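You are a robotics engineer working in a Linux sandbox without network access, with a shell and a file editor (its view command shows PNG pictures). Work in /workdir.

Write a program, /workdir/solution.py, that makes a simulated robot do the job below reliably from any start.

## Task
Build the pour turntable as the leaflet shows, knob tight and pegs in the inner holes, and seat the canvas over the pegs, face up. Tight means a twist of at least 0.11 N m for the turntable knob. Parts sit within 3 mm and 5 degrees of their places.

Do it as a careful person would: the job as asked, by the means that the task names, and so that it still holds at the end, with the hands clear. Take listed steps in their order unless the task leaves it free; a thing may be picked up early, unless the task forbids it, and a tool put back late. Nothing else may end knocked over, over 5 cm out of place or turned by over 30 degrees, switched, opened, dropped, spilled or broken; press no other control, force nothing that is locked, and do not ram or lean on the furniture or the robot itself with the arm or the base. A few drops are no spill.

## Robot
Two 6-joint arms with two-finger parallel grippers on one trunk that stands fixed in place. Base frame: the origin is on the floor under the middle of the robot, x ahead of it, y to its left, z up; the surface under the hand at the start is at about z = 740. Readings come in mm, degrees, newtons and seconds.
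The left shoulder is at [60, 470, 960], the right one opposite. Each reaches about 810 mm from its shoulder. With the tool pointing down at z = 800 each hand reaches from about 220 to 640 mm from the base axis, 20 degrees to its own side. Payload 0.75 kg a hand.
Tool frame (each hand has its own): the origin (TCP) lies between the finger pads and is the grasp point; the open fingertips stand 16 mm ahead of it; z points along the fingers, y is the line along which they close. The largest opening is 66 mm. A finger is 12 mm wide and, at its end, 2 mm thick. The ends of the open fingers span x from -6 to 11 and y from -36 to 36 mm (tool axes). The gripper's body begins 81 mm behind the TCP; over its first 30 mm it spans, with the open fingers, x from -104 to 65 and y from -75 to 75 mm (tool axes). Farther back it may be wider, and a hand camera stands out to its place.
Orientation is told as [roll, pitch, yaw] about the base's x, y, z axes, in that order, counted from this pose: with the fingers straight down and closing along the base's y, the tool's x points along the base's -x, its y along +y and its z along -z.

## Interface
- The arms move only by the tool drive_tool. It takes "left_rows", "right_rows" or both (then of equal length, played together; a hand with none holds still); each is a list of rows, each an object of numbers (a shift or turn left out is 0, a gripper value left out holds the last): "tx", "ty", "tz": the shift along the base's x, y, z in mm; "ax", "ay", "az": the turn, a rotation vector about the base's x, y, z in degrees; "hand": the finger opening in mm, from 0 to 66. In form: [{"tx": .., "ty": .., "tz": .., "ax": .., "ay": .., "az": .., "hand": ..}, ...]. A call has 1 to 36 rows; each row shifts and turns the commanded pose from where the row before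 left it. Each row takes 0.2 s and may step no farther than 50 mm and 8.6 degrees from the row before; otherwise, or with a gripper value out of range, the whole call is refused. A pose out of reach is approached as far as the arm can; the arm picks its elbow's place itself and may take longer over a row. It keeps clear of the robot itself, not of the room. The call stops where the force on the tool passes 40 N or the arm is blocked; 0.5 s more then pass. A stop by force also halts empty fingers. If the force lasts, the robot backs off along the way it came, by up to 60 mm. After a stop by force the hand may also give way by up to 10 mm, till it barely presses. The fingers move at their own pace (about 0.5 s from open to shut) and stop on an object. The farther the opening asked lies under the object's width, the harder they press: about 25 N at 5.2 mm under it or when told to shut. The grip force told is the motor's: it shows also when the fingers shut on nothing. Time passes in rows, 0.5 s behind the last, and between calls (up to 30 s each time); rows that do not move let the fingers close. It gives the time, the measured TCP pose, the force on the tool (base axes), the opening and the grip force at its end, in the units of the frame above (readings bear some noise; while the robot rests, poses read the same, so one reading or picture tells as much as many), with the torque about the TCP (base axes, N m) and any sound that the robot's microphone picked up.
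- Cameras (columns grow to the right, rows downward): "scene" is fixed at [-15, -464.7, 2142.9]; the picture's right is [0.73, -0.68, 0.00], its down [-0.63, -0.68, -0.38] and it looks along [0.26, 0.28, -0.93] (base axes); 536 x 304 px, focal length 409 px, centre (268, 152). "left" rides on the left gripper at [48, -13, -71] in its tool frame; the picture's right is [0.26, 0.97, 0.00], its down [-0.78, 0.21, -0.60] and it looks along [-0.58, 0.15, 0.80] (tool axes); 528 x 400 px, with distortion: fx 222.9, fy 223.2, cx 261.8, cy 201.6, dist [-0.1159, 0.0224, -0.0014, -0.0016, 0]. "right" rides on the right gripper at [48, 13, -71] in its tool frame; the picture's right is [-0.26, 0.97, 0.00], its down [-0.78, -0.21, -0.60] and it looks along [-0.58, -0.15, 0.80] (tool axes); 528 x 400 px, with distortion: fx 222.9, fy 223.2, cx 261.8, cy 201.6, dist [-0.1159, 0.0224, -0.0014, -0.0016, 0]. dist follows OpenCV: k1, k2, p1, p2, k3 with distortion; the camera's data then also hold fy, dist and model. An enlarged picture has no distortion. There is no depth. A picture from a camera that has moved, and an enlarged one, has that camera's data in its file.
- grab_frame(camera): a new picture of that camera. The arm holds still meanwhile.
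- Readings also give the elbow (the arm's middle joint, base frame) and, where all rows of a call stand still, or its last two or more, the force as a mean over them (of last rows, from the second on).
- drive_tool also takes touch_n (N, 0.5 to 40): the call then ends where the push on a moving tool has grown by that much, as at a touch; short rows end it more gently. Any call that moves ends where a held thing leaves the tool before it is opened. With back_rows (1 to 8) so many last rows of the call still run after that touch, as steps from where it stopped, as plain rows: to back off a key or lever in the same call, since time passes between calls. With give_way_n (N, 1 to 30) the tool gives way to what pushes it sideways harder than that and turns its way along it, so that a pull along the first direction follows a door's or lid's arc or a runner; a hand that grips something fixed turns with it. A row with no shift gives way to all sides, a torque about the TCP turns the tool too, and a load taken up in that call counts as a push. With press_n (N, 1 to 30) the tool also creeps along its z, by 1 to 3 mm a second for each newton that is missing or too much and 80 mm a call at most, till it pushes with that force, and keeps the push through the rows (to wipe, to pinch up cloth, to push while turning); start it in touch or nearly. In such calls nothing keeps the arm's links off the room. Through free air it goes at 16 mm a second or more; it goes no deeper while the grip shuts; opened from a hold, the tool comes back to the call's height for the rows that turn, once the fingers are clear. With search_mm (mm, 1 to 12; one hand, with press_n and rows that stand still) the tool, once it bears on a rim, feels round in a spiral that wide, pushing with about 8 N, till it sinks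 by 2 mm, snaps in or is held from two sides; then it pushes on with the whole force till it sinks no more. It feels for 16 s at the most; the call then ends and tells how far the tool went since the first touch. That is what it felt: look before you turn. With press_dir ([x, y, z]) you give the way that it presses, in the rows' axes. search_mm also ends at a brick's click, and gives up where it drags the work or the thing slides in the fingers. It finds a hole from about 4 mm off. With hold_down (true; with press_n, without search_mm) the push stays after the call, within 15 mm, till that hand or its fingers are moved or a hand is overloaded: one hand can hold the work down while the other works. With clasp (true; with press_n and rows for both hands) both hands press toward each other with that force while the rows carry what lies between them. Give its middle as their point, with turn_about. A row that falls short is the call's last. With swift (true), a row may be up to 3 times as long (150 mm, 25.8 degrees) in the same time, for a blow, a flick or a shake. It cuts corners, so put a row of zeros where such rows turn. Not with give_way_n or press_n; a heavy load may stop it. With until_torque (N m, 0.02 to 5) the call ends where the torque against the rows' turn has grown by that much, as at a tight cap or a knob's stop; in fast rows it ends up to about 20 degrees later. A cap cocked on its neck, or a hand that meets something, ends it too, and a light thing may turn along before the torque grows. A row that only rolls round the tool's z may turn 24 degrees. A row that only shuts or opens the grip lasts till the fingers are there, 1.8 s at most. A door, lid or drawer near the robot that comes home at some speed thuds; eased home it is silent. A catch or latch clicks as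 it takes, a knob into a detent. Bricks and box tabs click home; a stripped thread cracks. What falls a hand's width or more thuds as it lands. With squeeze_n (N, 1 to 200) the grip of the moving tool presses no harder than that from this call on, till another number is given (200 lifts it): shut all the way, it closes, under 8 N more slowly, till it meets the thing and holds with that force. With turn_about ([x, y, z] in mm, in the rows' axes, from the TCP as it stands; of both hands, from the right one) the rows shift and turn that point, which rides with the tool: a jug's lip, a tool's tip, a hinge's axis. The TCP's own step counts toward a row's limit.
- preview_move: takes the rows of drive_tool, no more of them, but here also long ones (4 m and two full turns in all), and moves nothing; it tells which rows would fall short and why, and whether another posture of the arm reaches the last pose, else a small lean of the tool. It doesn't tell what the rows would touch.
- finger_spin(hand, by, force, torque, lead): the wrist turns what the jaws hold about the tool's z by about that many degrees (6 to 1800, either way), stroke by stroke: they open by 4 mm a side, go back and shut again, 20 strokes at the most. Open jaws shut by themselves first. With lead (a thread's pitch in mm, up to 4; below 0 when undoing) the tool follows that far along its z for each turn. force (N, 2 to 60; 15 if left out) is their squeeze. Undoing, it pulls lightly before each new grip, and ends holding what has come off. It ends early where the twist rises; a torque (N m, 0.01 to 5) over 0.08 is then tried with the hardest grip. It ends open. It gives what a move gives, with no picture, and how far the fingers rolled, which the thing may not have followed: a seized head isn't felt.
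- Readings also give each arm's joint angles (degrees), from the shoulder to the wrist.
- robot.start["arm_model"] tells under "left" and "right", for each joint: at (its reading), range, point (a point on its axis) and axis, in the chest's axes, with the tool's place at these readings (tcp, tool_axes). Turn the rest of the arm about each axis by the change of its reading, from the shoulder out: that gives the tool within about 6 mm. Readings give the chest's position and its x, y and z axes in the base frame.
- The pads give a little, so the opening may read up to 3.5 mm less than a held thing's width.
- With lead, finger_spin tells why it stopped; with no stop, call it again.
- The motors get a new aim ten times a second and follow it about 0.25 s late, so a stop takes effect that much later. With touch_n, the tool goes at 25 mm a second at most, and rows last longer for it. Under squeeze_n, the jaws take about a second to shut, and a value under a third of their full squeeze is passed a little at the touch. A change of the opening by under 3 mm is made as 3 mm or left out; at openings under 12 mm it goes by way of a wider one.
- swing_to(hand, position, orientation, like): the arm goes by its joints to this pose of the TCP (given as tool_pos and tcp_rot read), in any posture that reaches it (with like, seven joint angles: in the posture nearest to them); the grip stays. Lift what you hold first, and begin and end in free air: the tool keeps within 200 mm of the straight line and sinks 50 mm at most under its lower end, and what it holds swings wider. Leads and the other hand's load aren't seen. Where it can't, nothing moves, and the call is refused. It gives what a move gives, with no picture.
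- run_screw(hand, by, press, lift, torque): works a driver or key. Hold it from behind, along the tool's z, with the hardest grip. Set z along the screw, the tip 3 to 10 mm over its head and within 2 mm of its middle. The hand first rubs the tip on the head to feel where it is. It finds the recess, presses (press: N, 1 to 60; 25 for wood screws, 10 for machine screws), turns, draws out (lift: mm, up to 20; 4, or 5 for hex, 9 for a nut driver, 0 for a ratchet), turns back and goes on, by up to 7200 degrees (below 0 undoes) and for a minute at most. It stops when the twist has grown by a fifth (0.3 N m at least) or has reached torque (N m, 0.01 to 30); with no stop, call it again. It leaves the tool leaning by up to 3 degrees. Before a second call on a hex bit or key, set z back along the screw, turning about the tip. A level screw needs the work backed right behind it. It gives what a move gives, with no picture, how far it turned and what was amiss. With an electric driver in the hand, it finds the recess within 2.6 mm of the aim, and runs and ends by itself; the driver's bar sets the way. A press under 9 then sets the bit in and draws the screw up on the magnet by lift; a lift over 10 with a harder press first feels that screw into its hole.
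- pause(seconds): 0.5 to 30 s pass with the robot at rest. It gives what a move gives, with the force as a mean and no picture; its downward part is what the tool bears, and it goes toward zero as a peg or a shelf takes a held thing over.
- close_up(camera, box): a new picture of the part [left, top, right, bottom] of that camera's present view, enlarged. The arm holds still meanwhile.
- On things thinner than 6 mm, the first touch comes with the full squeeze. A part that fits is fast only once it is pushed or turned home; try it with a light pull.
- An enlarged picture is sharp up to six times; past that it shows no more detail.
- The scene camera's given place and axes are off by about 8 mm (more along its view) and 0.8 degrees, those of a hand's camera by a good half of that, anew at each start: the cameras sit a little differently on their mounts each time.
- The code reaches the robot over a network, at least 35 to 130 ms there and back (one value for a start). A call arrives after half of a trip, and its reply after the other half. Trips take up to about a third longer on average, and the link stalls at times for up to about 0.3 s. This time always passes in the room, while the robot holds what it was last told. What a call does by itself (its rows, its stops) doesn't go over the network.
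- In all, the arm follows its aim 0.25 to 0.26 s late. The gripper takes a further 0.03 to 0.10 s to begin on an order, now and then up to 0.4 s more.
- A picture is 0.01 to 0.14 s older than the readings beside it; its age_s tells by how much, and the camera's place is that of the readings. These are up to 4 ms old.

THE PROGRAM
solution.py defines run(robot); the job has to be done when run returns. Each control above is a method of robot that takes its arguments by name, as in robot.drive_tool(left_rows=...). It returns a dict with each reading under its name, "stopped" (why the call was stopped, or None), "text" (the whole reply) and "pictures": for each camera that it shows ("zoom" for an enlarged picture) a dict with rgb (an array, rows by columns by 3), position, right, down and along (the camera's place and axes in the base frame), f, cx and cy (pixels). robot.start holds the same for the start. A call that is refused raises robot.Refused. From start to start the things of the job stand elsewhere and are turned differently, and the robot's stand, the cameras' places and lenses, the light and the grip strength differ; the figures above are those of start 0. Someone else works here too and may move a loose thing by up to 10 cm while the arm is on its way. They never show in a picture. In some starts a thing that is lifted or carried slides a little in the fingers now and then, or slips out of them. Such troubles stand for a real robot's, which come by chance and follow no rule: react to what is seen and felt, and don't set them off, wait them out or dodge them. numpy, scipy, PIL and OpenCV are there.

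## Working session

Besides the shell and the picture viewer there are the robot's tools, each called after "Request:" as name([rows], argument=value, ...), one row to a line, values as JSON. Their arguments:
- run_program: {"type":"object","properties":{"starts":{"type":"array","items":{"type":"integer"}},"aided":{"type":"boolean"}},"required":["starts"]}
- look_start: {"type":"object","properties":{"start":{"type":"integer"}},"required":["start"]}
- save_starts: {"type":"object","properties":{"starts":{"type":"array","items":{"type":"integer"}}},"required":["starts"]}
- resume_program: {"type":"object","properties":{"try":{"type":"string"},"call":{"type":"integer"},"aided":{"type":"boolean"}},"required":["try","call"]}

Start 0 reads:
clock: 0.0
left_tool_pos: [285.3, 53.3, 1057.1]
left_tcp_rot: [0.6, 0.3, -0.1]
left_ft_force: [-0.5, 0.8, 0.0]
left_ft_torque: [-0.04, -0.05, -0.01]
left_width: 66.0
left_gripper_force: 0.1
left_joint angles: [61.6, 24.9, 0.0, 55.5, 0.0, 100.3, 61.5]
left_elbow: [145.9, 310.9, 1207.0]
right_tool_pos: [345.4, -304.9, 999.9]
right_tcp_rot: [-0.3, 0.3, 0.1]
right_ft_force: [0.0, 0.0, -0.1]
right_ft_torque: [0.01, 0.01, 0.0]
right_width: 66.0
right_gripper_force: 0.0
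right_joint angles: [30.1, -4.1, 0.0, 106.3, -0.1, 78.2, 30.0]
right_elbow: [93.0, -451.0, 1263.0]
chest position: [0.0, -0.0, 960.1]
chest axes: [[1.0, -0.0002, 0.0], [0.0002, 1.0, 0.0], [0.0, 0.0, 1.0]]
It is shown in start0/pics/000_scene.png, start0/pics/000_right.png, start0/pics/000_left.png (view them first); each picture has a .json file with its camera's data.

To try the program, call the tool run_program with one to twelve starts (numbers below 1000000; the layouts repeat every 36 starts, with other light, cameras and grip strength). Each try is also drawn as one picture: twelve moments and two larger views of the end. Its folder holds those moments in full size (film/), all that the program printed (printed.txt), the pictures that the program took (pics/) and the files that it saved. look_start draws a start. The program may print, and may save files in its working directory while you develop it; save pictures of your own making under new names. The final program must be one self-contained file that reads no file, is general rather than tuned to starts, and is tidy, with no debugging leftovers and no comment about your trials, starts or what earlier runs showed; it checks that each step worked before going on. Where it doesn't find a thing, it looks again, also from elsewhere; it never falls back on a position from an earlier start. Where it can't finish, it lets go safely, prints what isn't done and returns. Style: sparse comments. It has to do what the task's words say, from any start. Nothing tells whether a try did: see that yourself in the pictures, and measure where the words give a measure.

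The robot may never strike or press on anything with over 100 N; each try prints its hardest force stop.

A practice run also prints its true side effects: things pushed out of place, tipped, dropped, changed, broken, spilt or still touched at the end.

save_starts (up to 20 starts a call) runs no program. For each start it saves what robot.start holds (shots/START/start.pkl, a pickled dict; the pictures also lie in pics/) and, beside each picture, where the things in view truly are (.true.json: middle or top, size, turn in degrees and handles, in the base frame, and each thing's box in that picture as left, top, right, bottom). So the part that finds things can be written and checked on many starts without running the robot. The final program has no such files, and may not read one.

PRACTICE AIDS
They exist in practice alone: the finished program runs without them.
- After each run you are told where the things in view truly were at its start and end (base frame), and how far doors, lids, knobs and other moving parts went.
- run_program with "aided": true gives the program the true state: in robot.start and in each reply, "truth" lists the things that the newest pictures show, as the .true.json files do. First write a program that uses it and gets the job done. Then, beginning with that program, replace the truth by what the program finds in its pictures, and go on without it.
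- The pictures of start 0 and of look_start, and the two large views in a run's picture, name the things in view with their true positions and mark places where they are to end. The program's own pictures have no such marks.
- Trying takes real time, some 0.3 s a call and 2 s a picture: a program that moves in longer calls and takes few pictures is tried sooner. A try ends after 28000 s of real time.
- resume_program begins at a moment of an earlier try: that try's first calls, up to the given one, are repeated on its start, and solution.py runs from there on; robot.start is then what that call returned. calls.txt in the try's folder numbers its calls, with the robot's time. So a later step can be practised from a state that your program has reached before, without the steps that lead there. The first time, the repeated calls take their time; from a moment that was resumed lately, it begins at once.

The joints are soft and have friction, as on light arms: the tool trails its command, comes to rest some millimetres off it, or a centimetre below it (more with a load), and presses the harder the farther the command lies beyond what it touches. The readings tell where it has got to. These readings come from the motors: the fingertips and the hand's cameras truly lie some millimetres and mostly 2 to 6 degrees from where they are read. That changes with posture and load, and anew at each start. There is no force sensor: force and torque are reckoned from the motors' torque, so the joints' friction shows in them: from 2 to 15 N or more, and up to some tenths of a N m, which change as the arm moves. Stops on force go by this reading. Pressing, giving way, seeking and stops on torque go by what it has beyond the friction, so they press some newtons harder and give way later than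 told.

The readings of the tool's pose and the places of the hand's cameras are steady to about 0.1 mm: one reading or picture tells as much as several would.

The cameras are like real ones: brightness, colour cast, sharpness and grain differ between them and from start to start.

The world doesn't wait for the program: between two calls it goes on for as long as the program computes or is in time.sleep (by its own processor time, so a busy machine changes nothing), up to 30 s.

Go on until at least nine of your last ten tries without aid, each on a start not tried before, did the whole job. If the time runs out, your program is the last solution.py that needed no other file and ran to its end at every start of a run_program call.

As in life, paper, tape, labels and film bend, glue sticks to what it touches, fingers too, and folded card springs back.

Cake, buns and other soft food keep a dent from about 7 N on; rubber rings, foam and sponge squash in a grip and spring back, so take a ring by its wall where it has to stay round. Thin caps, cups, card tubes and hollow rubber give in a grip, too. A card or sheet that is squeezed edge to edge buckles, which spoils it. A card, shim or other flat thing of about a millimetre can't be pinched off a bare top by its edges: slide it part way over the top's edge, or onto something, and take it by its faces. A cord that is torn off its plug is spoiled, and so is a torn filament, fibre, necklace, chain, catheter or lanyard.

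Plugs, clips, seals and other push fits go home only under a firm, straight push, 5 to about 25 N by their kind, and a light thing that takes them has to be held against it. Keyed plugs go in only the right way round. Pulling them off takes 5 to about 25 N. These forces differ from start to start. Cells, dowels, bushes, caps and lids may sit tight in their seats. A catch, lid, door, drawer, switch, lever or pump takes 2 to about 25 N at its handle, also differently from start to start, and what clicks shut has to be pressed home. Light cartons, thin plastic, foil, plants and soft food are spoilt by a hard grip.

```bash
cd /workdir; ls -laR . | head -50; cat start0/pics/*.json; nproc; python3 -c "import cv2, scipy, numpy; print(cv2.__version__, scipy.__version__, numpy.__version__)"
```

```text
.:
total 16
drwxr-xr-x  4 agent agent 4096 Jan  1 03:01 .
drwxr-xr-x 22 root  root  4096 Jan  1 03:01 ..
drwxr-xr-x  2 agent agent 4096 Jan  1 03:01 pics
drwxr-xr-x  3 agent agent 4096 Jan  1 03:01 start0

./pics:
total 8
drwxr-xr-x 2 agent agent 4096 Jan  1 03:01 .
drwxr-xr-x 4 agent agent 4096 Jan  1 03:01 ..

./start0:
total 12
drwxr-xr-x 3 agent agent 4096 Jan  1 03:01 .
drwxr-xr-x 4 agent agent 4096 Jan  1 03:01 ..
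drwxr-xr-x 2 agent agent 4096 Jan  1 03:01 pics

./start0/pics:
total 860
drwxr-xr-x 2 agent agent   4096 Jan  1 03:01 .
drwxr-xr-x 3 agent agent   4096 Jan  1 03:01 ..
-rw-r--r-- 1 agent agent    274 Jan  1  1970 000_left.json
-rw-r--r-- 1 agent agent 297433 Jan  1  1970 000_left.png
-rw-r--r-- 1 agent agent    278 Jan  1  1970 000_right.json
-rw-r--r-- 1 agent agent 300218 Jan  1  1970 000_right.png
-rw-r--r-- 1 agent agent    197 Jan  1  1970 000_scene.json
-rw-r--r-- 1 agent agent 255606 Jan  1  1970 000_scene.png
{"position": [237.6, 40.1, 1128.9], "right": [-0.2543, 0.967, 0.0122], "down": [0.7792, 0.1974, 0.5949], "along": [0.5729, 0.1609, -0.8037], "f": 222.9, "cx": 261.8, "cy": 201.6, "fy": 223.2, "dist": [-0.1159, 0.0224, -0.0014, -0.0016, 0], "model": "radial", "age_s": 0.039}{"position": [297.4, -292.5, 1070.6], "right": [0.2542, 0.9671, -0.0057], "down": [0.779, -0.2012, 0.5939], "along": [0.5732, -0.1554, -0.8045], "f": 222.9, "cx": 261.8, "cy": 201.6, "fy": 223.2, "dist": [-0.1159, 0.0224, -0.0014, -0.0016, 0], "model": "radial", "age_s": 0.025}{"position": [-15.0, -464.7, 2142.9], "right": [0.7328, -0.6804, 0.0], "down": [-0.6303, -0.6788, -0.3767], "along": [0.2563, 0.2761, -0.9263], "f": 409.1, "cx": 268.0, "cy": 152.0, "age_s": 0.042}2
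4.12.0 1.16.1 2.3.5
```

View /workdir/start0/pics/000_scene.png

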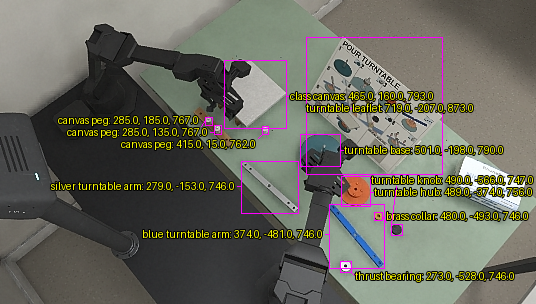

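View /workdir/start0/pics/000_right.png

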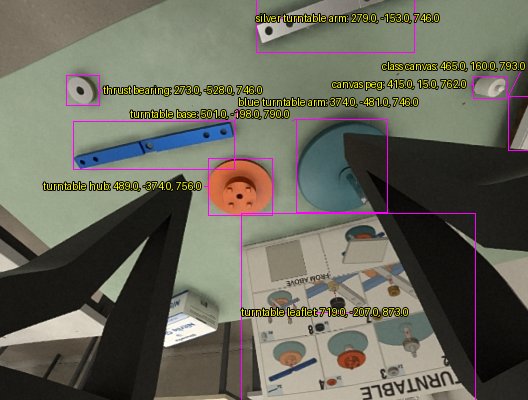

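View /workdir/start0/pics/000_left.png

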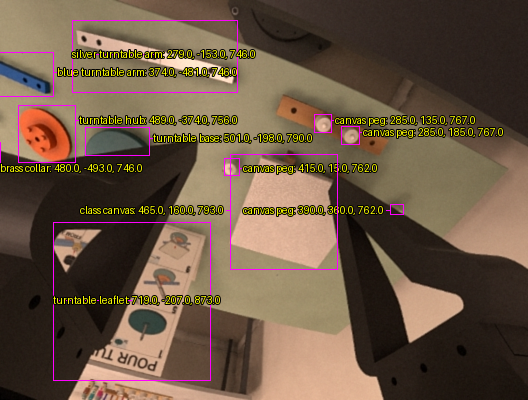

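Request:
save_starts(starts=[0,1,2,3,4,5,6,7,8,9,10,11])

```text
shots/0: start.pkl, pics/000_scene.true.json, pics/000_right.true.json, pics/000_left.true.json
shots/1: start.pkl, pics/000_scene.true.json, pics/000_right.true.json, pics/000_left.true.json
shots/2: start.pkl, pics/000_scene.true.json, pics/000_right.true.json, pics/000_left.true.json
shots/3: start.pkl, pics/000_scene.true.json, pics/000_right.true.json, pics/000_left.true.json
shots/4: start.pkl, pics/000_scene.true.json, pics/000_right.true.json, pics/000_left.true.json
shots/5: start.pkl, pics/000_scene.true.json, pics/000_right.true.json, pics/000_left.true.json
shots/6: start.pkl, pics/000_scene.true.json, pics/000_right.true.json, pics/000_left.true.json
shots/7: start.pkl, pics/000_scene.true.json, pics/000_right.true.json, pics/000_left.true.json
shots/8: start.pkl, pics/000_scene.true.json, pics/000_right.true.json, pics/000_left.true.json
shots/9: start.pkl, pics/000_scene.true.json, pics/000_right.true.json, pics/000_left.true.json
shots/10: start.pkl, pics/000_scene.true.json, pics/000_right.true.json, pics/000_left.true.json
shots/11: start.pkl, pics/000_scene.true.json, pics/000_right.true.json, pics/000_left.true.json
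```

Request:
look_start(start=1)

```text
clock: 0.0
left_tool_pos: [354.7, 221.9, 998.9]
left_tcp_rot: [0.4, 0.5, -0.1]
left_ft_force: [0.5, -0.4, -0.4]
left_ft_torque: [0.01, -0.01, 0.01]
left_width: 66.0
left_gripper_force: 0.1
left_joint angles: [40.1, 6.3, 0.0, 93.9, 0.0, 80.5, 40.0]
left_elbow: [131.1, 410.9, 1252.1]
right_tool_pos: [330.0, -129.5, 1042.2]
right_tcp_rot: [-0.6, 0.4, 0.0]
right_ft_force: [1.3, 1.2, -0.2]
right_ft_torque: [-0.01, 0.0, -0.04]
right_width: 66.0
right_gripper_force: 0.0
right_joint angles: [51.6, 15.4, 0.0, 72.9, 0.0, 92.4, 51.6]
right_elbow: [145.0, -362.0, 1233.0]
chest position: [-0.2, -0.2, 960.1]
chest axes: [[1.0, -0.0002, 0.0], [0.0002, 1.0, 0.0], [0.0, 0.0, 1.0]]
pictures: runs/002_start1/pics/000_scene.png, runs/002_start1/pics/000_right.png, runs/002_start1/pics/000_left.png
```

```bash
cd /workdir; cat shots/0/pics/000_scene.true.json; echo; python3 -c "
import pickle
d=pickle.load(open('shots/0/start.pkl','rb'))
for k,v in d.items():
    if k=='pictures':
        for c,p in v.items(): print(c,{a:(b if a!='rgb' else b.shape) for a,b in p.items()})
    else: print(k,repr(v))
"
```

```text
{"time_s": 0.0, "things": [{"name": "turntable base", "centre": [501.0, -198.0, 790.0], "size": [160.0, 160.0, 100.0], "yaw": 95.0, "tilt": 0, "foot_top_z": [740.0, 840.0], "box": [300, 134, 340, 166]}, {"name": "thrust bearing", "centre": [273.0, -528.0, 746.0], "size": [34.0, 34.0, 12.0], "yaw": 94.0, "tilt": 0, "foot_top_z": [740.0, 752.0], "box": [340, 261, 351, 272]}, {"name": "turntable hub", "centre": [489.0, -374.0, 756.0], "size": [110.0, 110.0, 33.0], "yaw": 75.0, "tilt": 0, "foot_top_z": [740.0, 773.0], "box": [341, 176, 370, 206]}, {"name": "blue turntable arm", "centre": [374.0, -481.0, 746.0], "size": [260.0, 20.0, 12.0], "yaw":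 -96.0, "tilt": 0, "foot_top_z": [740.0, 752.0], "box": [329, 204, 384, 268]}, {"name": "silver turntable arm", "centre": [279.0, -153.0, 746.0], "size": [260.0, 20.0, 12.0], "yaw": 94.0, "tilt": 0, "foot_top_z": [740.0, 752.0], "box": [241, 161, 298, 213]}, {"name": "brass collar", "centre": [480.0, -493.0, 746.0], "size": [26.0, 26.0, 12.0], "yaw": 42.0, "tilt": 0, "foot_top_z": [740.0, 752.0], "box": [374, 212, 382, 220]}, {"name": "canvas peg", "centre": [390.0, 360.0, 762.0], "size": [23.0, 23.0, 44.0], "yaw": -59.0, "tilt": 0, "foot_top_z": [740.0, 784.0]}, {"name": "canvas peg", "centre": [285.0, 185.0, 767.0], "size": [23.0, 23.0, 44.0], "yaw": -90.0, "tilt": 0, "foot_top_z": [745.0, 789.0], "box": [205, 117, 212, 125]}, {"name": "canvas peg", "centre": [285.0, 135.0, 767.0], "size": [23.0, 23.0, 44.0], "yaw": -90.0, "tilt": 0, "foot_top_z": [745.0, 789.0], "box": [214, 125, 221, 134]}, {"name": "canvas peg", "centre": [415.0, 15.0, 762.0], "size": [23.0, 23.0, 44.0], "yaw": 83.0, "tilt": 0, "foot_top_z": [740.0, 784.0], "box": [262, 126, 268, 134]}, {"name": "class canvas", "centre": [465.0, 160.0, 793.0], "size": [203.0, 203.0, 17.0], "yaw": -90.0, "tilt": 0, "foot_top_z": [785.0, 802.0], "box": [224, 60, 286, 128]}, {"name": "turntable knob", "centre": [490.0, -566.0, 747.0], "size": [34.0, 34.0, 14.0], "yaw": 80.0, "tilt": 0, "foot_top_z": [740.0, 754.0], "box": [391, 224, 402, 235]}, {"name": "turntable leaflet", "centre": [719.0, -207.0, 873.0], "size": [420.0, 193.0, 265.0], "yaw": -90.0, "tilt": 0, "foot_top_z": [740.0, 1005.0], "box": [306, 37, 442, 174]}]}
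stopped None
text 'clock: 0.0\nleft_tool_pos: [285.3, 53.3, 1057.1]\nleft_tcp_rot: [0.6, 0.3, -0.1]\nleft_ft_force: [-0.5, 0.8, 0.0]\nleft_ft_torque: [-0.04, -0.05, -0.01]\nleft_width: 66.0\nleft_gripper_force: 0.1\nleft_joint angles: [61.6, 24.9, 0.0, 55.5, 0.0, 100.3, 61.5]\nleft_elbow: [145.9, 310.9, 1207.0]\nright_tool_pos: [345.4, -304.9, 999.9]\nright_tcp_rot: [-0.3, 0.3, 0.1]\nright_ft_force: [0.0, 0.0, -0.1]\nright_ft_torque: [0.01, 0.01, 0.0]\nright_width: 66.0\nright_gripper_force: 0.0\nright_joint angles: [30.1, -4.1, 0.0, 106.3, -0.1, 78.2, 30.0]\nright_elbow: [93.0, -451.0, 1263.0]\nchest position: [0.0, -0.0, 960.1]\nchest axes: [[1.0, -0.0002, 0.0], [0.0002, 1.0, 0.0], [0.0, 0.0, 1.0]]'
clock 0.0
left_tool_pos [285.3, 53.3, 1057.1]
left_tcp_rot [0.6, 0.3, -0.1]
left_ft_force [-0.5, 0.8, 0.0]
left_ft_torque [-0.04, -0.05, -0.01]
left_width 66.0
left_gripper_force 0.1
left_joint angles [61.6, 24.9, 0.0, 55.5, 0.0, 100.3, 61.5]
left_elbow [145.9, 310.9, 1207.0]
right_tool_pos [345.4, -304.9, 999.9]
right_tcp_rot [-0.3, 0.3, 0.1]
right_ft_force [0.0, 0.0, -0.1]
right_ft_torque [0.01, 0.01, 0.0]
right_width 66.0
right_gripper_force 0.0
right_joint angles [30.1, -4.1, 0.0, 106.3, -0.1, 78.2, 30.0]
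right_elbow [93.0, -451.0, 1263.0]
chest position [0.0, -0.0, 960.1]
chest axes [[1.0, -0.0002, 0.0], [0.0002, 1.0, 0.0], [0.0, 0.0, 1.0]]
scene {'position': array([ -15. , -464.7, 2142.9]), 'right': array([ 0.7328, -0.6804,  0.    ]), 'down': array([-0.6303, -0.6788, -0.3767]), 'along': array([ 0.2563,  0.2761, -0.9263]), 'f': 409.1, 'cx': 268.0, 'cy': 152.0, 'age_s': 0.042, 'rgb': (304, 536, 3)}
right {'position': array([ 297.4, -292.5, 1070.6]), 'right': array([ 0.2542,  0.9671, -0.0057]), 'down': array([ 0.779 , -0.2012,  0.5939]), 'along': array([ 0.5732, -0.1554, -0.8045]), 'f': 222.9, 'cx': 261.8, 'cy': 201.6, 'fy': 223.2, 'dist': array([-0.1159,  0.0224, -0.0014, -0.0016,  0.    ]), 'model': 'radial', 'age_s': 0.025, 'rgb': (400, 528, 3)}
left {'position': array([ 237.6,   40.1, 1128.9]), 'right': array([-0.2543,  0.967 ,  0.0122]), 'down': array([0.7792, 0.1974, 0.5949]), 'along': array([ 0.5729,  0.1609, -0.8037]), 'f': 222.9, 'cx': 261.8, 'cy': 201.6, 'fy': 223.2, 'dist': array([-0.1159,  0.0224, -0.0014, -0.0016,  0.    ]), 'model': 'radial', 'age_s': 0.039, 'rgb': (400, 528, 3)}
arm_model {'left': {'at': [61.59, 24.9, 0.0, 55.52, 0.05, 100.31, 61.47], 'range': [[-175.0, 175.0], [-104.0, 70.0], [0.0, 0.0], [2.0, 178.0], [-175.0, 175.0], [-105.0, 126.0], [-175.0, 175.0]], 'point': [[60.0, 470.0, -48.0], [60.0, 470.0, 0.0], [60.0, 470.0, 0.0], [145.8, 311.4, 247.0], [239.6, 137.9, 280.3], [286.6, 51.2, 297.0], [285.8, 52.3, 192.2]], 'axis': [[0.0, 0.0, -1.0], [0.8795, 0.4758, 0.0], [0.0, 0.0, 0.0], [0.8795, 0.4758, 0.0], [-0.4692, 0.8673, -0.1665], [0.8796, 0.4757, -0.0008], [0.0067, -0.0108, 0.9999]], 'slides': [False, False, False, False, False, False, False], 'tcp': [285.3, 53.4, 97.2], 'tool_axes': [[-1.0, 0.0014, 0.006], [0.0015, 0.9999, 0.0108], [-0.0059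, 0.0108, -0.9999]]}, 'right': {'at': [30.1, -4.05, 0.0, 106.35, -0.09, 78.17, 29.96], 'range': [[-175.0, 175.0], [-104.0, 70.0], [0.0, 0.0], [2.0, 178.0], [-175.0, 175.0], [-105.0, 126.0], [-175.0, 175.0]], 'point': [[60.0, -470.0, -48.0], [60.0, -470.0, 0.0], [60.0, -470.0, 0.0], [93.1, -450.8, 303.5], [262.1, -352.8, 260.9], [346.7, -303.8, 239.6], [346.0, -304.4, 134.8]], 'axis': [[0.0, 0.0, 1.0], [-0.5015, 0.8652, 0.0], [0.0, 0.0, 0.0], [-0.5015, 0.8652, 0.0], [0.8453, 0.49, -0.213], [-0.5018, 0.865, -0.0015], [-0.0063, -0.0054, -1.0]], 'slides': [False, False, False, False, False, False, False], 'tcp': [345.5, -304.9, 39.8], 'tool_axes': [[-1.0, -0.002, 0.0055], [-0.0021, 1.0, -0.0054], [-0.0055, -0.0054, -1.0]]}}
```

View /workdir/runs/002_start1/pics/000_scene.png

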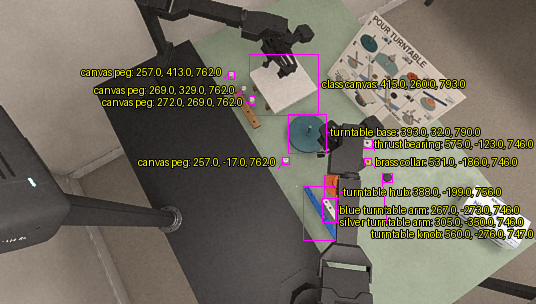

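```bash
cd /workdir; cat > solution.py <<'EOF'
import numpy as np
from PIL import Image
def run(robot):
    r = robot.close_up(camera="scene", box=[300,30,450,180])
    print(r["text"]); 
    p = r["pictures"]["zoom"]; print({k:(v if k!='rgb' else v.shape) for k,v in p.items()})
    for b in ([310,40,390,110],[370,60,450,130],[320,90,400,160],[360,110,440,180], [190,50,300,150],[300,130,410,240]):
        r = robot.close_up(camera="scene", box=b)
        p = r["pictures"]["zoom"]; print({k:(v if k!='rgb' else v.shape) for k,v in p.items()})
    for b in ([240,210,480,400],[240,210,360,310],[340,210,460,310],[240,300,360,400],[340,300,460,400],[190,140,290,230]):
        r = robot.close_up(camera="right", box=b)
        p = r["pictures"]["zoom"]; print({k:(v if k!='rgb' else v.shape) for k,v in p.items()})
EOF
python3 - <<'EOF'
import json,glob
for s in range(12):
    things={}
    print('start',s)
    for t in json.load(open(f'/workdir/shots/{s}/pics/000_scene.true.json'))['things']:
        print('  ',t['name'],t['centre'],t['size'],t['yaw'],t['tilt'],t['foot_top_z'], 'box' in t, [k for k in t if k not in ('name','centre','size','yaw','tilt','foot_top_z','box')])
EOF
```

```text
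start 0
   turntable base [501.0, -198.0, 790.0] [160.0, 160.0, 100.0] 95.0 0 [740.0, 840.0] True []
   thrust bearing [273.0, -528.0, 746.0] [34.0, 34.0, 12.0] 94.0 0 [740.0, 752.0] True []
   turntable hub [489.0, -374.0, 756.0] [110.0, 110.0, 33.0] 75.0 0 [740.0, 773.0] True []
   blue turntable arm [374.0, -481.0, 746.0] [260.0, 20.0, 12.0] -96.0 0 [740.0, 752.0] True []
   silver turntable arm [279.0, -153.0, 746.0] [260.0, 20.0, 12.0] 94.0 0 [740.0, 752.0] True []
   brass collar [480.0, -493.0, 746.0] [26.0, 26.0, 12.0] 42.0 0 [740.0, 752.0] True []
   canvas peg [390.0, 360.0, 762.0] [23.0, 23.0, 44.0] -59.0 0 [740.0, 784.0] False []
   canvas peg [285.0, 185.0, 767.0] [23.0, 23.0, 44.0] -90.0 0 [745.0, 789.0] True []
   canvas peg [285.0, 135.0, 767.0] [23.0, 23.0, 44.0] -90.0 0 [745.0, 789.0] True []
   canvas peg [415.0, 15.0, 762.0] [23.0, 23.0, 44.0] 83.0 0 [740.0, 784.0] True []
   class canvas [465.0, 160.0, 793.0] [203.0, 203.0, 17.0] -90.0 0 [785.0, 802.0] True []
   turntable knob [490.0, -566.0, 747.0] [34.0, 34.0, 14.0] 80.0 0 [740.0, 754.0] True []
   turntable leaflet [719.0, -207.0, 873.0] [420.0, 193.0, 265.0] -90.0 0 [740.0, 1005.0] True []
start 1
   turntable base [393.0, 32.0, 790.0] [160.0, 160.0, 100.0] 105.0 0 [740.0, 840.0] True []
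   thrust bearing [575.0, -123.0, 746.0] [34.0, 34.0, 12.0] -6.0 0 [740.0, 752.0] True []
   turntable hub [388.0, -199.0, 756.0] [110.0, 110.0, 33.0] 90.0 0 [740.0, 773.0] True []
   blue turntable arm [267.0, -273.0, 746.0] [260.0, 20.0, 12.0] -92.0 0 [740.0, 752.0] True []
   silver turntable arm [305.0, -350.0, 746.0] [260.0, 20.0, 12.0] -90.0 0 [740.0, 752.0] True []
   brass collar [531.0, -186.0, 746.0] [26.0, 26.0, 12.0] 136.0 0 [740.0, 752.0] True []
   canvas peg [257.0, 413.0, 762.0] [23.0, 23.0, 44.0] 86.0 0 [740.0, 784.0] True []
   canvas peg [269.0, 329.0, 762.0] [23.0, 23.0, 44.0] 87.0 0 [740.0, 784.0] True []
   canvas peg [272.0, 269.0, 762.0] [23.0, 23.0, 44.0] 144.0 0 [740.0, 784.0] True []
   canvas peg [257.0, -17.0, 762.0] [23.0, 23.0, 44.0] -114.0 0 [740.0, 784.0] True []
   class canvas [415.0, 260.0, 793.0] [203.0, 203.0, 17.0] -90.0 0 [785.0, 802.0] True []
   turntable knob [560.0, -276.0, 747.0] [34.0, 34.0, 14.0] -72.0 0 [740.0, 754.0] True []
start 2
   turntable base [507.0, -143.0, 790.0] [160.0, 160.0, 100.0] -102.0 0 [740.0, 840.0] True []
   thrust bearing [449.0, -314.0, 746.0] [34.0, 34.0, 12.0] -84.0 0 [740.0, 752.0] False []
   turntable hub [528.0, -426.0, 756.0] [110.0, 110.0, 33.0] -2.0 0 [740.0, 773.0] True []
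   blue turntable arm [301.0, -388.0, 746.0] [260.0, 20.0, 12.0] -91.0 0 [740.0, 752.0] True []
   silver turntable arm [400.0, -441.0, 746.0] [260.0, 20.0, 12.0] -91.0 0 [740.0, 752.0] True []
   brass collar [701.0, -498.0, 746.0] [26.0, 26.0, 12.0] 51.0 0 [740.0, 752.0] True []
   canvas peg [378.0, 335.0, 762.0] [23.0, 23.0, 44.0] 100.0 0 [740.0, 784.0] True []
   canvas peg [375.0, 215.0, 751.0] [23.0, 23.0, 44.0] -91.0 90 [738.0, 765.0] False []
   canvas peg [382.0, 42.0, 762.0] [23.0, 23.0, 44.0] -18.0 0 [740.0, 784.0] False []
   canvas peg [379.0, -243.0, 762.0] [23.0, 23.0, 44.0] 36.0 0 [740.0, 784.0] True []
   class canvas [515.0, 160.0, 793.0] [203.0, 203.0, 17.0] -90.0 0 [785.0, 802.0] True []
   turntable knob [704.0, -268.0, 747.0] [34.0, 34.0, 14.0] -171.0 0 [740.0, 754.0] True []
start 3
   turntable base [601.0, -158.0, 790.0] [160.0, 160.0, 100.0] -85.0 0 [740.0, 840.0] True []
   thrust bearing [634.0, -488.0, 746.0] [34.0, 34.0, 12.0] 110.0 0 [740.0, 752.0] True []
   turntable hub [517.0, -334.0, 756.0] [110.0, 110.0, 33.0] -85.0 0 [740.0, 773.0] True []
   blue turntable arm [292.0, -453.0, 746.0] [260.0, 20.0, 12.0] -96.0 0 [740.0, 752.0] True []
   silver turntable arm [413.0, -213.0, 746.0] [260.0, 20.0, 12.0] 82.0 0 [740.0, 752.0] True []
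   brass collar [658.0, -408.0, 746.0] [26.0, 26.0, 12.0] 0.0 0 [740.0, 752.0] True []
   canvas peg [323.0, 324.0, 762.0] [23.0, 23.0, 44.0] -157.0 0 [740.0, 784.0] True []
   canvas peg [335.0, 185.0, 767.0] [23.0, 23.0, 44.0] -90.0 0 [745.0, 789.0] True []
   canvas peg [364.0, 121.0, 762.0] [23.0, 23.0, 44.0] -14.0 0 [740.0, 784.0] False []
   canvas peg [314.0, -287.0, 762.0] [23.0, 23.0, 44.0] -150.0 0 [740.0, 784.0] True []
   class canvas [515.0, 160.0, 793.0] [203.0, 203.0, 17.0] -90.0 0 [785.0, 802.0] True []
   turntable knob [553.0, -528.0, 747.0] [34.0, 34.0, 14.0] 112.0 0 [740.0, 754.0] True []
start 4
   turntable base [435.0, 68.0, 790.0] [160.0, 160.0, 100.0] -120.0 0 [740.0, 840.0] True []
   thrust bearing [635.0, -97.0, 746.0] [34.0, 34.0, 12.0] 55.0 0 [740.0, 752.0] True []
   turntable hub [435.0, -163.0, 756.0] [110.0, 110.0, 33.0] 85.0 0 [740.0, 773.0] True []
   blue turntable arm [234.0, -262.0, 746.0] [260.0, 20.0, 12.0] -99.0 0 [740.0, 752.0] True []
   silver turntable arm [305.0, -250.0, 746.0] [260.0, 20.0, 12.0] -90.0 0 [740.0, 752.0] True []
   brass collar [494.0, -263.0, 746.0] [26.0, 26.0, 12.0] -91.0 0 [740.0, 752.0] True []
   canvas peg [275.0, 506.0, 762.0] [23.0, 23.0, 44.0] -16.0 0 [740.0, 784.0] False []
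   canvas peg [294.0, 83.0, 762.0] [23.0, 23.0, 44.0] -139.0 0 [740.0, 784.0] False []
   class canvas [415.0, 360.0, 793.0] [203.0, 203.0, 17.0] -90.0 0 [785.0, 802.0] True []
   turntable knob [256.0, -23.0, 747.0] [34.0, 34.0, 14.0] -94.0 0 [740.0, 754.0] True []
   turntable leaflet [691.0, 164.0, 873.0] [420.0, 193.0, 265.0] -89.0 0 [740.0, 1005.0] True []
start 5
   turntable base [450.0, -9.0, 790.0] [160.0, 160.0, 100.0] 76.0 0 [740.0, 840.0] True []
   thrust bearing [371.0, -388.0, 746.0] [34.0, 34.0, 12.0] -156.0 0 [740.0, 752.0] True []
   turntable hub [649.0, -225.0, 756.0] [110.0, 110.0, 33.0] 166.0 0 [740.0, 773.0] True []
   blue turntable arm [468.0, -496.0, 746.0] [260.0, 20.0, 12.0] -174.0 0 [740.0, 752.0] True []
   silver turntable arm [447.0, -228.0, 746.0] [260.0, 20.0, 12.0] 32.0 0 [740.0, 752.0] True []
   brass collar [296.0, -171.0, 746.0] [26.0, 26.0, 12.0] -177.0 0 [740.0, 752.0] True []
   canvas peg [304.0, 430.0, 762.0] [23.0, 23.0, 44.0] -62.0 0 [740.0, 784.0] True []
   canvas peg [379.0, 286.0, 762.0] [23.0, 23.0, 44.0] 64.0 0 [740.0, 784.0] True []
   canvas peg [335.0, 285.0, 767.0] [23.0, 23.0, 44.0] -90.0 0 [745.0, 789.0] True []
   canvas peg [384.0, 175.0, 762.0] [23.0, 23.0, 44.0] -114.0 0 [740.0, 784.0] True []
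   class canvas [515.0, 310.0, 793.0] [203.0, 203.0, 17.0] -90.0 0 [785.0, 802.0] True []
   turntable knob [671.0, -387.0, 747.0] [34.0, 34.0, 14.0] 138.0 0 [740.0, 754.0] True []
start 6
   turntable base [484.0, -90.0, 790.0] [160.0, 160.0, 100.0] -80.0 0 [740.0, 840.0] True []
   thrust bearing [635.0, -426.0, 746.0] [34.0, 34.0, 12.0] -132.0 0 [740.0, 752.0] True []
   turntable hub [552.0, -255.0, 756.0] [110.0, 110.0, 33.0] 2.0 0 [740.0, 773.0] True []
   blue turntable arm [358.0, -185.0, 746.0] [260.0, 20.0, 12.0] -92.0 0 [740.0, 752.0] True []
   silver turntable arm [512.0, -465.0, 746.0] [260.0, 20.0, 12.0] -111.0 0 [740.0, 752.0] True []
   brass collar [649.0, -305.0, 746.0] [26.0, 26.0, 12.0] 158.0 0 [740.0, 752.0] True []
   canvas peg [360.0, 370.0, 762.0] [23.0, 23.0, 44.0] -99.0 0 [740.0, 784.0] True []
   canvas peg [373.0, 242.0, 762.0] [23.0, 23.0, 44.0] 58.0 0 [740.0, 784.0] False []
   canvas peg [335.0, 185.0, 767.0] [23.0, 23.0, 44.0] -90.0 0 [745.0, 789.0] False []
   canvas peg [345.0, 49.0, 762.0] [23.0, 23.0, 44.0] -71.0 0 [740.0, 784.0] True []
   class canvas [515.0, 210.0, 793.0] [203.0, 203.0, 17.0] -90.0 0 [785.0, 802.0] True []
   turntable knob [638.0, -137.0, 747.0] [34.0, 34.0, 14.0] 104.0 0 [740.0, 754.0] True []
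start 7
   turntable base [480.0, 78.0, 790.0] [160.0, 160.0, 100.0] 1.0 0 [740.0, 840.0] True []
   thrust bearing [279.0, -372.0, 746.0] [34.0, 34.0, 12.0] 65.0 0 [740.0, 752.0] True []
   turntable hub [547.0, -134.0, 756.0] [110.0, 110.0, 33.0] 47.0 0 [740.0, 773.0] True []
   blue turntable arm [296.0, -134.0, 746.0] [260.0, 20.0, 12.0] 92.0 0 [740.0, 752.0] True []
   silver turntable arm [355.0, -300.0, 746.0] [260.0, 20.0, 12.0] -90.0 0 [740.0, 752.0] True []
   brass collar [426.0, -326.0, 746.0] [26.0, 26.0, 12.0] -51.0 0 [740.0, 752.0] True []
   canvas peg [252.0, 391.0, 762.0] [23.0, 23.0, 44.0] -63.0 0 [740.0, 784.0] True []
   canvas peg [285.0, 335.0, 767.0] [23.0, 23.0, 44.0] -90.0 0 [745.0, 789.0] True []
   canvas peg [285.0, 285.0, 767.0] [23.0, 23.0, 44.0] -90.0 0 [745.0, 789.0] True []
   canvas peg [277.0, 73.0, 762.0] [23.0, 23.0, 44.0] -54.0 0 [740.0, 784.0] True []
   class canvas [465.0, 310.0, 793.0] [203.0, 203.0, 17.0] -90.0 0 [785.0, 802.0] True []
   turntable knob [353.0, -51.0, 747.0] [34.0, 34.0, 14.0] -6.0 0 [740.0, 754.0] True []
start 8
   turntable base [507.0, -11.0, 790.0] [160.0, 160.0, 100.0] -78.0 0 [740.0, 840.0] True []
   thrust bearing [412.0, -165.0, 746.0] [34.0, 34.0, 12.0] -25.0 0 [740.0, 752.0] False []
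   turntable hub [323.0, -325.0, 756.0] [110.0, 110.0, 33.0] -87.0 0 [740.0, 773.0] True []
   blue turntable arm [220.0, -387.0, 746.0] [260.0, 20.0, 12.0] -96.0 0 [740.0, 752.0] True []
   silver turntable arm [479.0, -507.0, 746.0] [260.0, 20.0, 12.0] 159.0 0 [740.0, 752.0] True []
   brass collar [329.0, -69.0, 746.0] [26.0, 26.0, 12.0] -90.0 0 [740.0, 752.0] True []
   canvas peg [256.0, 412.0, 762.0] [23.0, 23.0, 44.0] -47.0 0 [740.0, 784.0] True []
   canvas peg [235.0, 285.0, 767.0] [23.0, 23.0, 44.0] -90.0 0 [745.0, 789.0] True []
   canvas peg [235.0, 235.0, 767.0] [23.0, 23.0, 44.0] -90.0 0 [745.0, 789.0] True []
   canvas peg [362.0, 118.0, 762.0] [23.0, 23.0, 44.0] -161.0 0 [740.0, 784.0] True []
   class canvas [415.0, 260.0, 793.0] [203.0, 203.0, 17.0] -90.0 0 [785.0, 802.0] True []
   turntable knob [271.0, -176.0, 747.0] [34.0, 34.0, 14.0] -130.0 0 [740.0, 754.0] True []
start 9
   turntable base [567.0, -87.0, 790.0] [160.0, 160.0, 100.0] 49.0 0 [740.0, 840.0] True []
   thrust bearing [399.0, -178.0, 746.0] [34.0, 34.0, 12.0] 157.0 0 [740.0, 752.0] True []
   turntable hub [635.0, -325.0, 756.0] [110.0, 110.0, 33.0] -57.0 0 [740.0, 773.0] True []
   blue turntable arm [327.0, -435.0, 746.0] [260.0, 20.0, 12.0] -101.0 0 [740.0, 752.0] True []
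   silver turntable arm [399.0, -439.0, 746.0] [260.0, 20.0, 12.0] -89.0 0 [740.0, 752.0] True []
   brass collar [454.0, -408.0, 746.0] [26.0, 26.0, 12.0] 163.0 0 [740.0, 752.0] True []
   canvas peg [416.0, 373.0, 762.0] [23.0, 23.0, 44.0] 153.0 0 [740.0, 784.0] True []
   canvas peg [287.0, 237.0, 762.0] [23.0, 23.0, 44.0] 43.0 0 [740.0, 784.0] True []
   canvas peg [352.0, 80.0, 762.0] [23.0, 23.0, 44.0] -171.0 0 [740.0, 784.0] True []
   canvas peg [434.0, -264.0, 762.0] [23.0, 23.0, 44.0] -6.0 0 [740.0, 784.0] True []
   class canvas [515.0, 210.0, 793.0] [203.0, 203.0, 17.0] -90.0 0 [785.0, 802.0] True []
   turntable knob [640.0, -481.0, 747.0] [34.0, 34.0, 14.0] -16.0 0 [740.0, 754.0] False []
start 10
   turntable base [515.0, 8.0, 790.0] [160.0, 160.0, 100.0] 2.0 0 [740.0, 840.0] True []
   thrust bearing [438.0, -472.0, 746.0] [34.0, 34.0, 12.0] -159.0 0 [740.0, 752.0] True []
   turntable hub [515.0, -292.0, 756.0] [110.0, 110.0, 33.0] 109.0 0 [740.0, 773.0] True []
   blue turntable arm [296.0, -273.0, 746.0] [260.0, 20.0, 12.0] 83.0 0 [740.0, 752.0] True []
   silver turntable arm [362.0, -412.0, 746.0] [260.0, 20.0, 12.0] -93.0 0 [740.0, 752.0] True []
   brass collar [580.0, -540.0, 746.0] [26.0, 26.0, 12.0] 19.0 0 [740.0, 752.0] True []
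   canvas peg [317.0, 393.0, 762.0] [23.0, 23.0, 44.0] -20.0 0 [740.0, 784.0] True []
   canvas peg [317.0, 264.0, 762.0] [23.0, 23.0, 44.0] 93.0 0 [740.0, 784.0] True []
   canvas peg [314.0, 163.0, 762.0] [23.0, 23.0, 44.0] -30.0 0 [740.0, 784.0] True []
   canvas peg [343.0, -64.0, 762.0] [23.0, 23.0, 44.0] -142.0 0 [740.0, 784.0] True []
   class canvas [465.0, 210.0, 793.0] [203.0, 203.0, 17.0] -90.0 0 [785.0, 802.0] True []
   turntable knob [525.0, -416.0, 747.0] [34.0, 34.0, 14.0] 97.0 0 [740.0, 754.0] True []
start 11
   turntable base [425.0, 26.0, 790.0] [160.0, 160.0, 100.0] 58.0 0 [740.0, 840.0] True []
   thrust bearing [242.0, -57.0, 746.0] [34.0, 34.0, 12.0] -110.0 0 [740.0, 752.0] True []
   turntable hub [466.0, -238.0, 756.0] [110.0, 110.0, 33.0] 149.0 0 [740.0, 773.0] True []
   blue turntable arm [286.0, -342.0, 746.0] [260.0, 20.0, 12.0] -124.0 0 [740.0, 752.0] True []
   silver turntable arm [444.0, -500.0, 746.0] [260.0, 20.0, 12.0] -8.0 0 [740.0, 752.0] True []
   brass collar [506.0, -418.0, 746.0] [26.0, 26.0, 12.0] 118.0 0 [740.0, 752.0] True []
   canvas peg [260.0, 400.0, 762.0] [23.0, 23.0, 44.0] -34.0 0 [740.0, 784.0] True []
   canvas peg [287.0, 328.0, 751.0] [23.0, 23.0, 44.0] 94.0 90 [735.0, 768.0] True []
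   canvas peg [235.0, 235.0, 767.0] [23.0, 23.0, 44.0] -90.0 0 [745.0, 789.0] True []
   canvas peg [223.0, 65.0, 762.0] [23.0, 23.0, 44.0] 56.0 0 [740.0, 784.0] True []
   class canvas [415.0, 260.0, 793.0] [203.0, 203.0, 17.0] -90.0 0 [785.0, 802.0] True []
   turntable knob [298.0, -186.0, 747.0] [34.0, 34.0, 14.0] 111.0 0 [740.0, 754.0] True []
   turntable leaflet [749.0, -135.0, 873.0] [420.0, 193.0, 265.0] -83.0 0 [740.0, 1005.0] True []
```

Request:
run_program(starts=[0])

```text
start 0: the program ran to its end; ended at 2 s after 13 calls; force stops 0; side effects: none; picture: runs/003_start0/film.png
truly, at the start (base frame, mm): turntable base middle [501.0, -198.0, 790.0], turned 95.0 degrees; thrust bearing middle [273.0, -528.0, 746.0], turned 94.0 degrees; turntable hub middle [489.0, -374.0, 756.0], turned 75.0 degrees; blue turntable arm middle [374.0, -481.0, 746.0], turned -96.0 degrees; silver turntable arm middle [279.0, -153.0, 746.0], turned 94.0 degrees; brass collar middle [480.0, -493.0, 746.0], turned 42.0 degrees; canvas peg middle [390.0, 360.0, 762.0], turned -59.0 degrees; canvas peg middle [285.0, 185.0, 767.0], turned -90.0 degrees; canvas peg middle [285.0, 135.0, 767.0], turned -90.0 degrees; canvas peg middle [415.0, 15.0, 762.0], turned 83.0 degrees; class canvas middle [465.0, 160.0, 793.0], turned -90.0 degrees; turntable knob middle [490.0, -566.0, 747.0], turned 80.0 degrees; turntable leaflet middle [719.0, -207.0, 873.0], turned -90.0 degrees
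truly, at the end (base frame, mm): turntable base middle [501.0, -198.0, 790.0], turned 95.0 degrees; thrust bearing middle [273.0, -528.0, 746.0], turned 94.0 degrees; turntable hub middle [489.0, -374.0, 756.0], turned 75.0 degrees; blue turntable arm middle [374.0, -481.0, 746.0], turned -96.0 degrees; silver turntable arm middle [279.0, -153.0, 746.0], turned 94.0 degrees; brass collar middle [480.0, -493.0, 746.0], turned 42.0 degrees; canvas peg middle [390.0, 360.0, 762.0], turned -59.0 degrees; canvas peg middle [285.0, 185.0, 767.0], turned -90.0 degrees; canvas peg middle [285.0, 135.0, 767.0], turned -90.0 degrees; canvas peg middle [415.0, 15.0, 762.0], turned 83.0 degrees; class canvas middle [465.0, 160.0, 793.0], turned -90.0 degrees; turntable knob middle [490.0, -566.0, 747.0], turned 80.0 degrees; turntable leaflet middle [719.0, -207.0, 873.0], turned -90.0 degrees
28, -0.6804,  0.    ]), 'down': array([-0.6303, -0.6788, -0.3767]), 'along': array([ 0.2563,  0.2761, -0.9263]), 'f': 1776.6, 'cx': -131.5, 'cy': 269.3, 'age_s': 0.041, 'rgb': (304, 536, 3)}
{'position': array([ -15. , -464.7, 2142.9]), 'right': array([ 0.7328, -0.6804,  0.    ]), 'down': array([-0.6303, -0.6788, -0.3767]), 'along': array([ 0.2563,  0.2761, -0.9263]), 'f': 1776.6, 'cx': -305.3, 'cy': 182.4, 'age_s': 0.028, 'rgb': (304, 536, 3)}
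{'position': array([ -15. , -464.7, 2142.9]), 'right': array([ 0.7328, -0.6804,  0.    ]), 'down': array([-0.6303, -0.6788, -0.3767]), 'along': array([ 0.2563,  0.2761, -0.9263]), 'f': 1243.6, 'cx': 337.9, 'cy': 310.1, 'age_s': 0.037, 'rgb': (304, 536, 3)}
{'position': array([ -15. , -464.7, 2142.9]), 'right': array([ 0.7328, -0.6804,  0.    ]), 'down': array([-0.6303, -0.6788, -0.3767]), 'along': array([ 0.2563,  0.2761, -0.9263]), 'f': 1130.6, 'cx': 27.6, 'cy': 60.8, 'age_s': 0.024, 'rgb': (304, 536, 3)}
{'position': array([ 297.5, -292.4, 1070.5]), 'right': array([ 0.2539,  0.9672, -0.007 ]), 'down': array([ 0.7785, -0.2   ,  0.595 ]), 'along': array([ 0.574 , -0.1565, -0.8037]), 'f': 391.3, 'cx': 56.6, 'cy': -14.8, 'age_s': 0.049, 'rgb': (399, 528, 3)}
{'position': array([ 297.5, -292.4, 1070.5]), 'right': array([ 0.2539,  0.9672, -0.007 ]), 'down': array([ 0.7785, -0.1999,  0.595 ]), 'along': array([ 0.574 , -0.1565, -0.8037]), 'f': 838.3, 'cx': 110.7, 'cy': -31.6, 'age_s': 0.026, 'rgb': (399, 528, 3)}
{'position': array([ 297.5, -292.4, 1070.5]), 'right': array([ 0.2538,  0.9672, -0.007 ]), 'down': array([ 0.7785, -0.1999,  0.595 ]), 'along': array([ 0.574 , -0.1565, -0.8037]), 'f': 775.0, 'cx': -266.5, 'cy': -29.9, 'age_s': 0.022, 'rgb': (399, 528, 3)}
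{'position': array([ 297.4, -292.4, 1070.4]), 'right': array([ 0.2538,  0.9672, -0.0071]), 'down': array([ 0.7785, -0.1999,  0.595 ]), 'along': array([ 0.574 , -0.1565, -0.8037]), 'f': 720.0, 'cx': 122.0, 'cy': -325.7, 'age_s': 0.042, 'rgb': (399, 528, 3)}
{'position': array([ 297.4, -292.4, 1070.4]), 'right': array([ 0.2538,  0.9672, -0.0071]), 'down': array([ 0.7785, -0.1999,  0.595 ]), 'along': array([ 0.574 , -0.1565, -0.8037]), 'f': 672.4, 'cx': -213.6, 'cy': -309.2, 'age_s': 0.028, 'rgb': (399, 528, 3)}
{'position': array([ 297.4, -292.4, 1070.4]), 'right': array([ 0.2538,  0.9672, -0.0071]), 'down': array([ 0.7785, -0.1999,  0.595 ]), 'along': array([ 0.574 , -0.1565, -0.8037]), 'f': 973.1, 'cx': 361.3, 'cy': 273.2, 'age_s': 0.048, 'rgb': (399, 528, 3)}
```

```bash
cd /workdir; ls -R runs/003_start0 | head -60; cat runs/003_start0/calls.txt; head -30 runs/003_start0/printed.txt
```

```text
runs/003_start0:
calls.txt
film
film.png
pics
printed.txt
solution.py

runs/003_start0/film:
00_0s.png
01_0s.png
02_0s.png
03_0s.png
04_0s.png
05_0s.png
06_2s.png
07_2s.png
08_2s.png
09_2s.png
10_2s.png
11_2s.png

runs/003_start0/pics:
000_left.json
000_left.png
000_right.json
000_right.png
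000_scene.json
000_scene.png
001_zoom.json
001_zoom.png
002_zoom.json
002_zoom.png
003_zoom.json
003_zoom.png
004_zoom.json
004_zoom.png
005_zoom.json
005_zoom.png
006_zoom.json
006_zoom.png
007_zoom.json
007_zoom.png
008_zoom.json
008_zoom.png
009_zoom.json
009_zoom.png
010_zoom.json
010_zoom.png
011_zoom.json
011_zoom.png
012_zoom.json
012_zoom.png
013_zoom.json
013_zoom.png
1 0.1 s close_up
2 0.2 s close_up
3 0.3 s close_up
4 0.4 s close_up
5 0.5 s close_up
6 0.6 s close_up
7 0.8 s close_up
8 0.9 s close_up
9 1.0 s close_up
10 1.1 s close_up
11 1.2 s close_up
12 1.3 s close_up
13 1.5 s close_up
2.03 times; it has an f, cx and cy of its own
{'position': array([ -15. , -464.7, 2142.9]), 'right': array([ 0.7328, -0.6804,  0.    ]), 'down': array([-0.6303, -0.6788, -0.3767]), 'along': array([ 0.2563,  0.2761, -0.9263]), 'f': 829.1, 'cx': 51.1, 'cy': 247.3, 'age_s': 0.056, 'rgb': (304, 536, 3)}
{'position': array([ -15. , -464.7, 2142.9]), 'right': array([ 0.7328, -0.6804,  0.    ]), 'down': array([-0.6303, -0.6788, -0.3767]), 'along': array([ 0.2563,  0.2761, -0.9263]), 'f': 1776.6, 'cx': -88.1, 'cy': 486.4, 'age_s': 0.055, 'rgb': (304, 536, 3)}
{'position': array([ -15. , -464.7, 2142.9]), 'right': array([ 0.7328, -0.6804,  0.    ]), 'down': array([-0.6303, -0.6788, -0.3767]), 'along': array([ 0.2563,  0.2761, -0.9263]), 'f': 1776.6, 'cx': -348.7, 'cy': 399.5, 'age_s': 0.042, 'rgb': (304, 536, 3)}
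{'position': array([ -15. , -464.7, 2142.9]), 'right': array([ 0.7328, -0.6804,  0.    ]), 'down': array([-0.6303, -0.6788, -0.3767]), 'along': array([ 0.2563,  0.2761, -0.9263]), 'f': 1776.6, 'cx': -131.5, 'cy': 269.3, 'age_s': 0.041, 'rgb': (304, 536, 3)}
{'position': array([ -15. , -464.7, 2142.9]), 'right': array([ 0.7328, -0.6804,  0.    ]), 'down': array([-0.6303, -0.6788, -0.3767]), 'along': array([ 0.2563,  0.2761, -0.9263]), 'f': 1776.6, 'cx': -305.3, 'cy': 182.4, 'age_s': 0.028, 'rgb': (304, 536, 3)}
{'position': array([ -15. , -464.7, 2142.9]), 'right': array([ 0.7328, -0.6804,  0.    ]), 'down': array([-0.6303, -0.6788, -0.3767]), 'along': array([ 0.2563,  0.2761, -0.9263]), 'f': 1243.6, 'cx': 337.9, 'cy': 310.1, 'age_s': 0.037, 'rgb': (304, 536, 3)}
{'position': array([ -15. , -464.7, 2142.9]), 'right': array([ 0.7328, -0.6804,  0.    ]), 'down': array([-0.6303, -0.6788, -0.3767]), 'along': array([ 0.2563,  0.2761, -0.9263]), 'f': 1130.6, 'cx': 27.6, 'cy': 60.8, 'age_s': 0.024, 'rgb': (304, 536, 3)}
{'position': array([ 297.5, -292.4, 1070.5]), 'right': array([ 0.2539,  0.9672, -0.007 ]), 'down': array([ 0.7785, -0.2   ,  0.595 ]), 'along': array([ 0.574 , -0.1565, -0.8037]), 'f': 391.3, 'cx': 56.6, 'cy': -14.8, 'age_s': 0.049, 'rgb': (399, 528, 3)}
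{'position': array([ 297.5, -292.4, 1070.5]), 'right': array([ 0.2539,  0.9672, -0.007 ]), 'down': array([ 0.7785, -0.1999,  0.595 ]), 'along': array([ 0.574 , -0.1565, -0.8037]), 'f': 838.3, 'cx': 110.7, 'cy': -31.6, 'age_s': 0.026, 'rgb': (399, 528, 3)}
{'position': array([ 297.5, -292.4, 1070.5]), 'right': array([ 0.2538,  0.9672, -0.007 ]), 'down': array([ 0.7785, -0.1999,  0.595 ]), 'along': array([ 0.574 , -0.1565, -0.8037]), 'f': 775.0, 'cx': -266.5, 'cy': -29.9, 'age_s': 0.022, 'rgb': (399, 528, 3)}
{'position': array([ 297.4, -292.4, 1070.4]), 'right': array([ 0.2538,  0.9672, -0.0071]), 'down': array([ 0.7785, -0.1999,  0.595 ]), 'along': array([ 0.574 , -0.1565, -0.8037]), 'f': 720.0, 'cx': 122.0, 'cy': -325.7, 'age_s': 0.042, 'rgb': (399, 528, 3)}
{'position': array([ 297.4, -292.4, 1070.4]), 'right': array([ 0.2538,  0.9672, -0.0071]), 'down': array([ 0.7785, -0.1999,  0.595 ]), 'along': array([ 0.574 , -0.1565, -0.8037]), 'f': 672.4, 'cx': -213.6, 'cy': -309.2, 'age_s': 0.028, 'rgb': (399, 528, 3)}
{'position': array([ 297.4, -292.4, 1070.4]), 'right': array([ 0.2538,  0.9672, -0.0071]), 'down': array([ 0.7785, -0.1999,  0.595 ]), 'along': array([ 0.574 , -0.1565, -0.8037]), 'f': 973.1, 'cx': 361.3, 'cy': 273.2, 'age_s': 0.048, 'rgb': (399, 528, 3)}
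```

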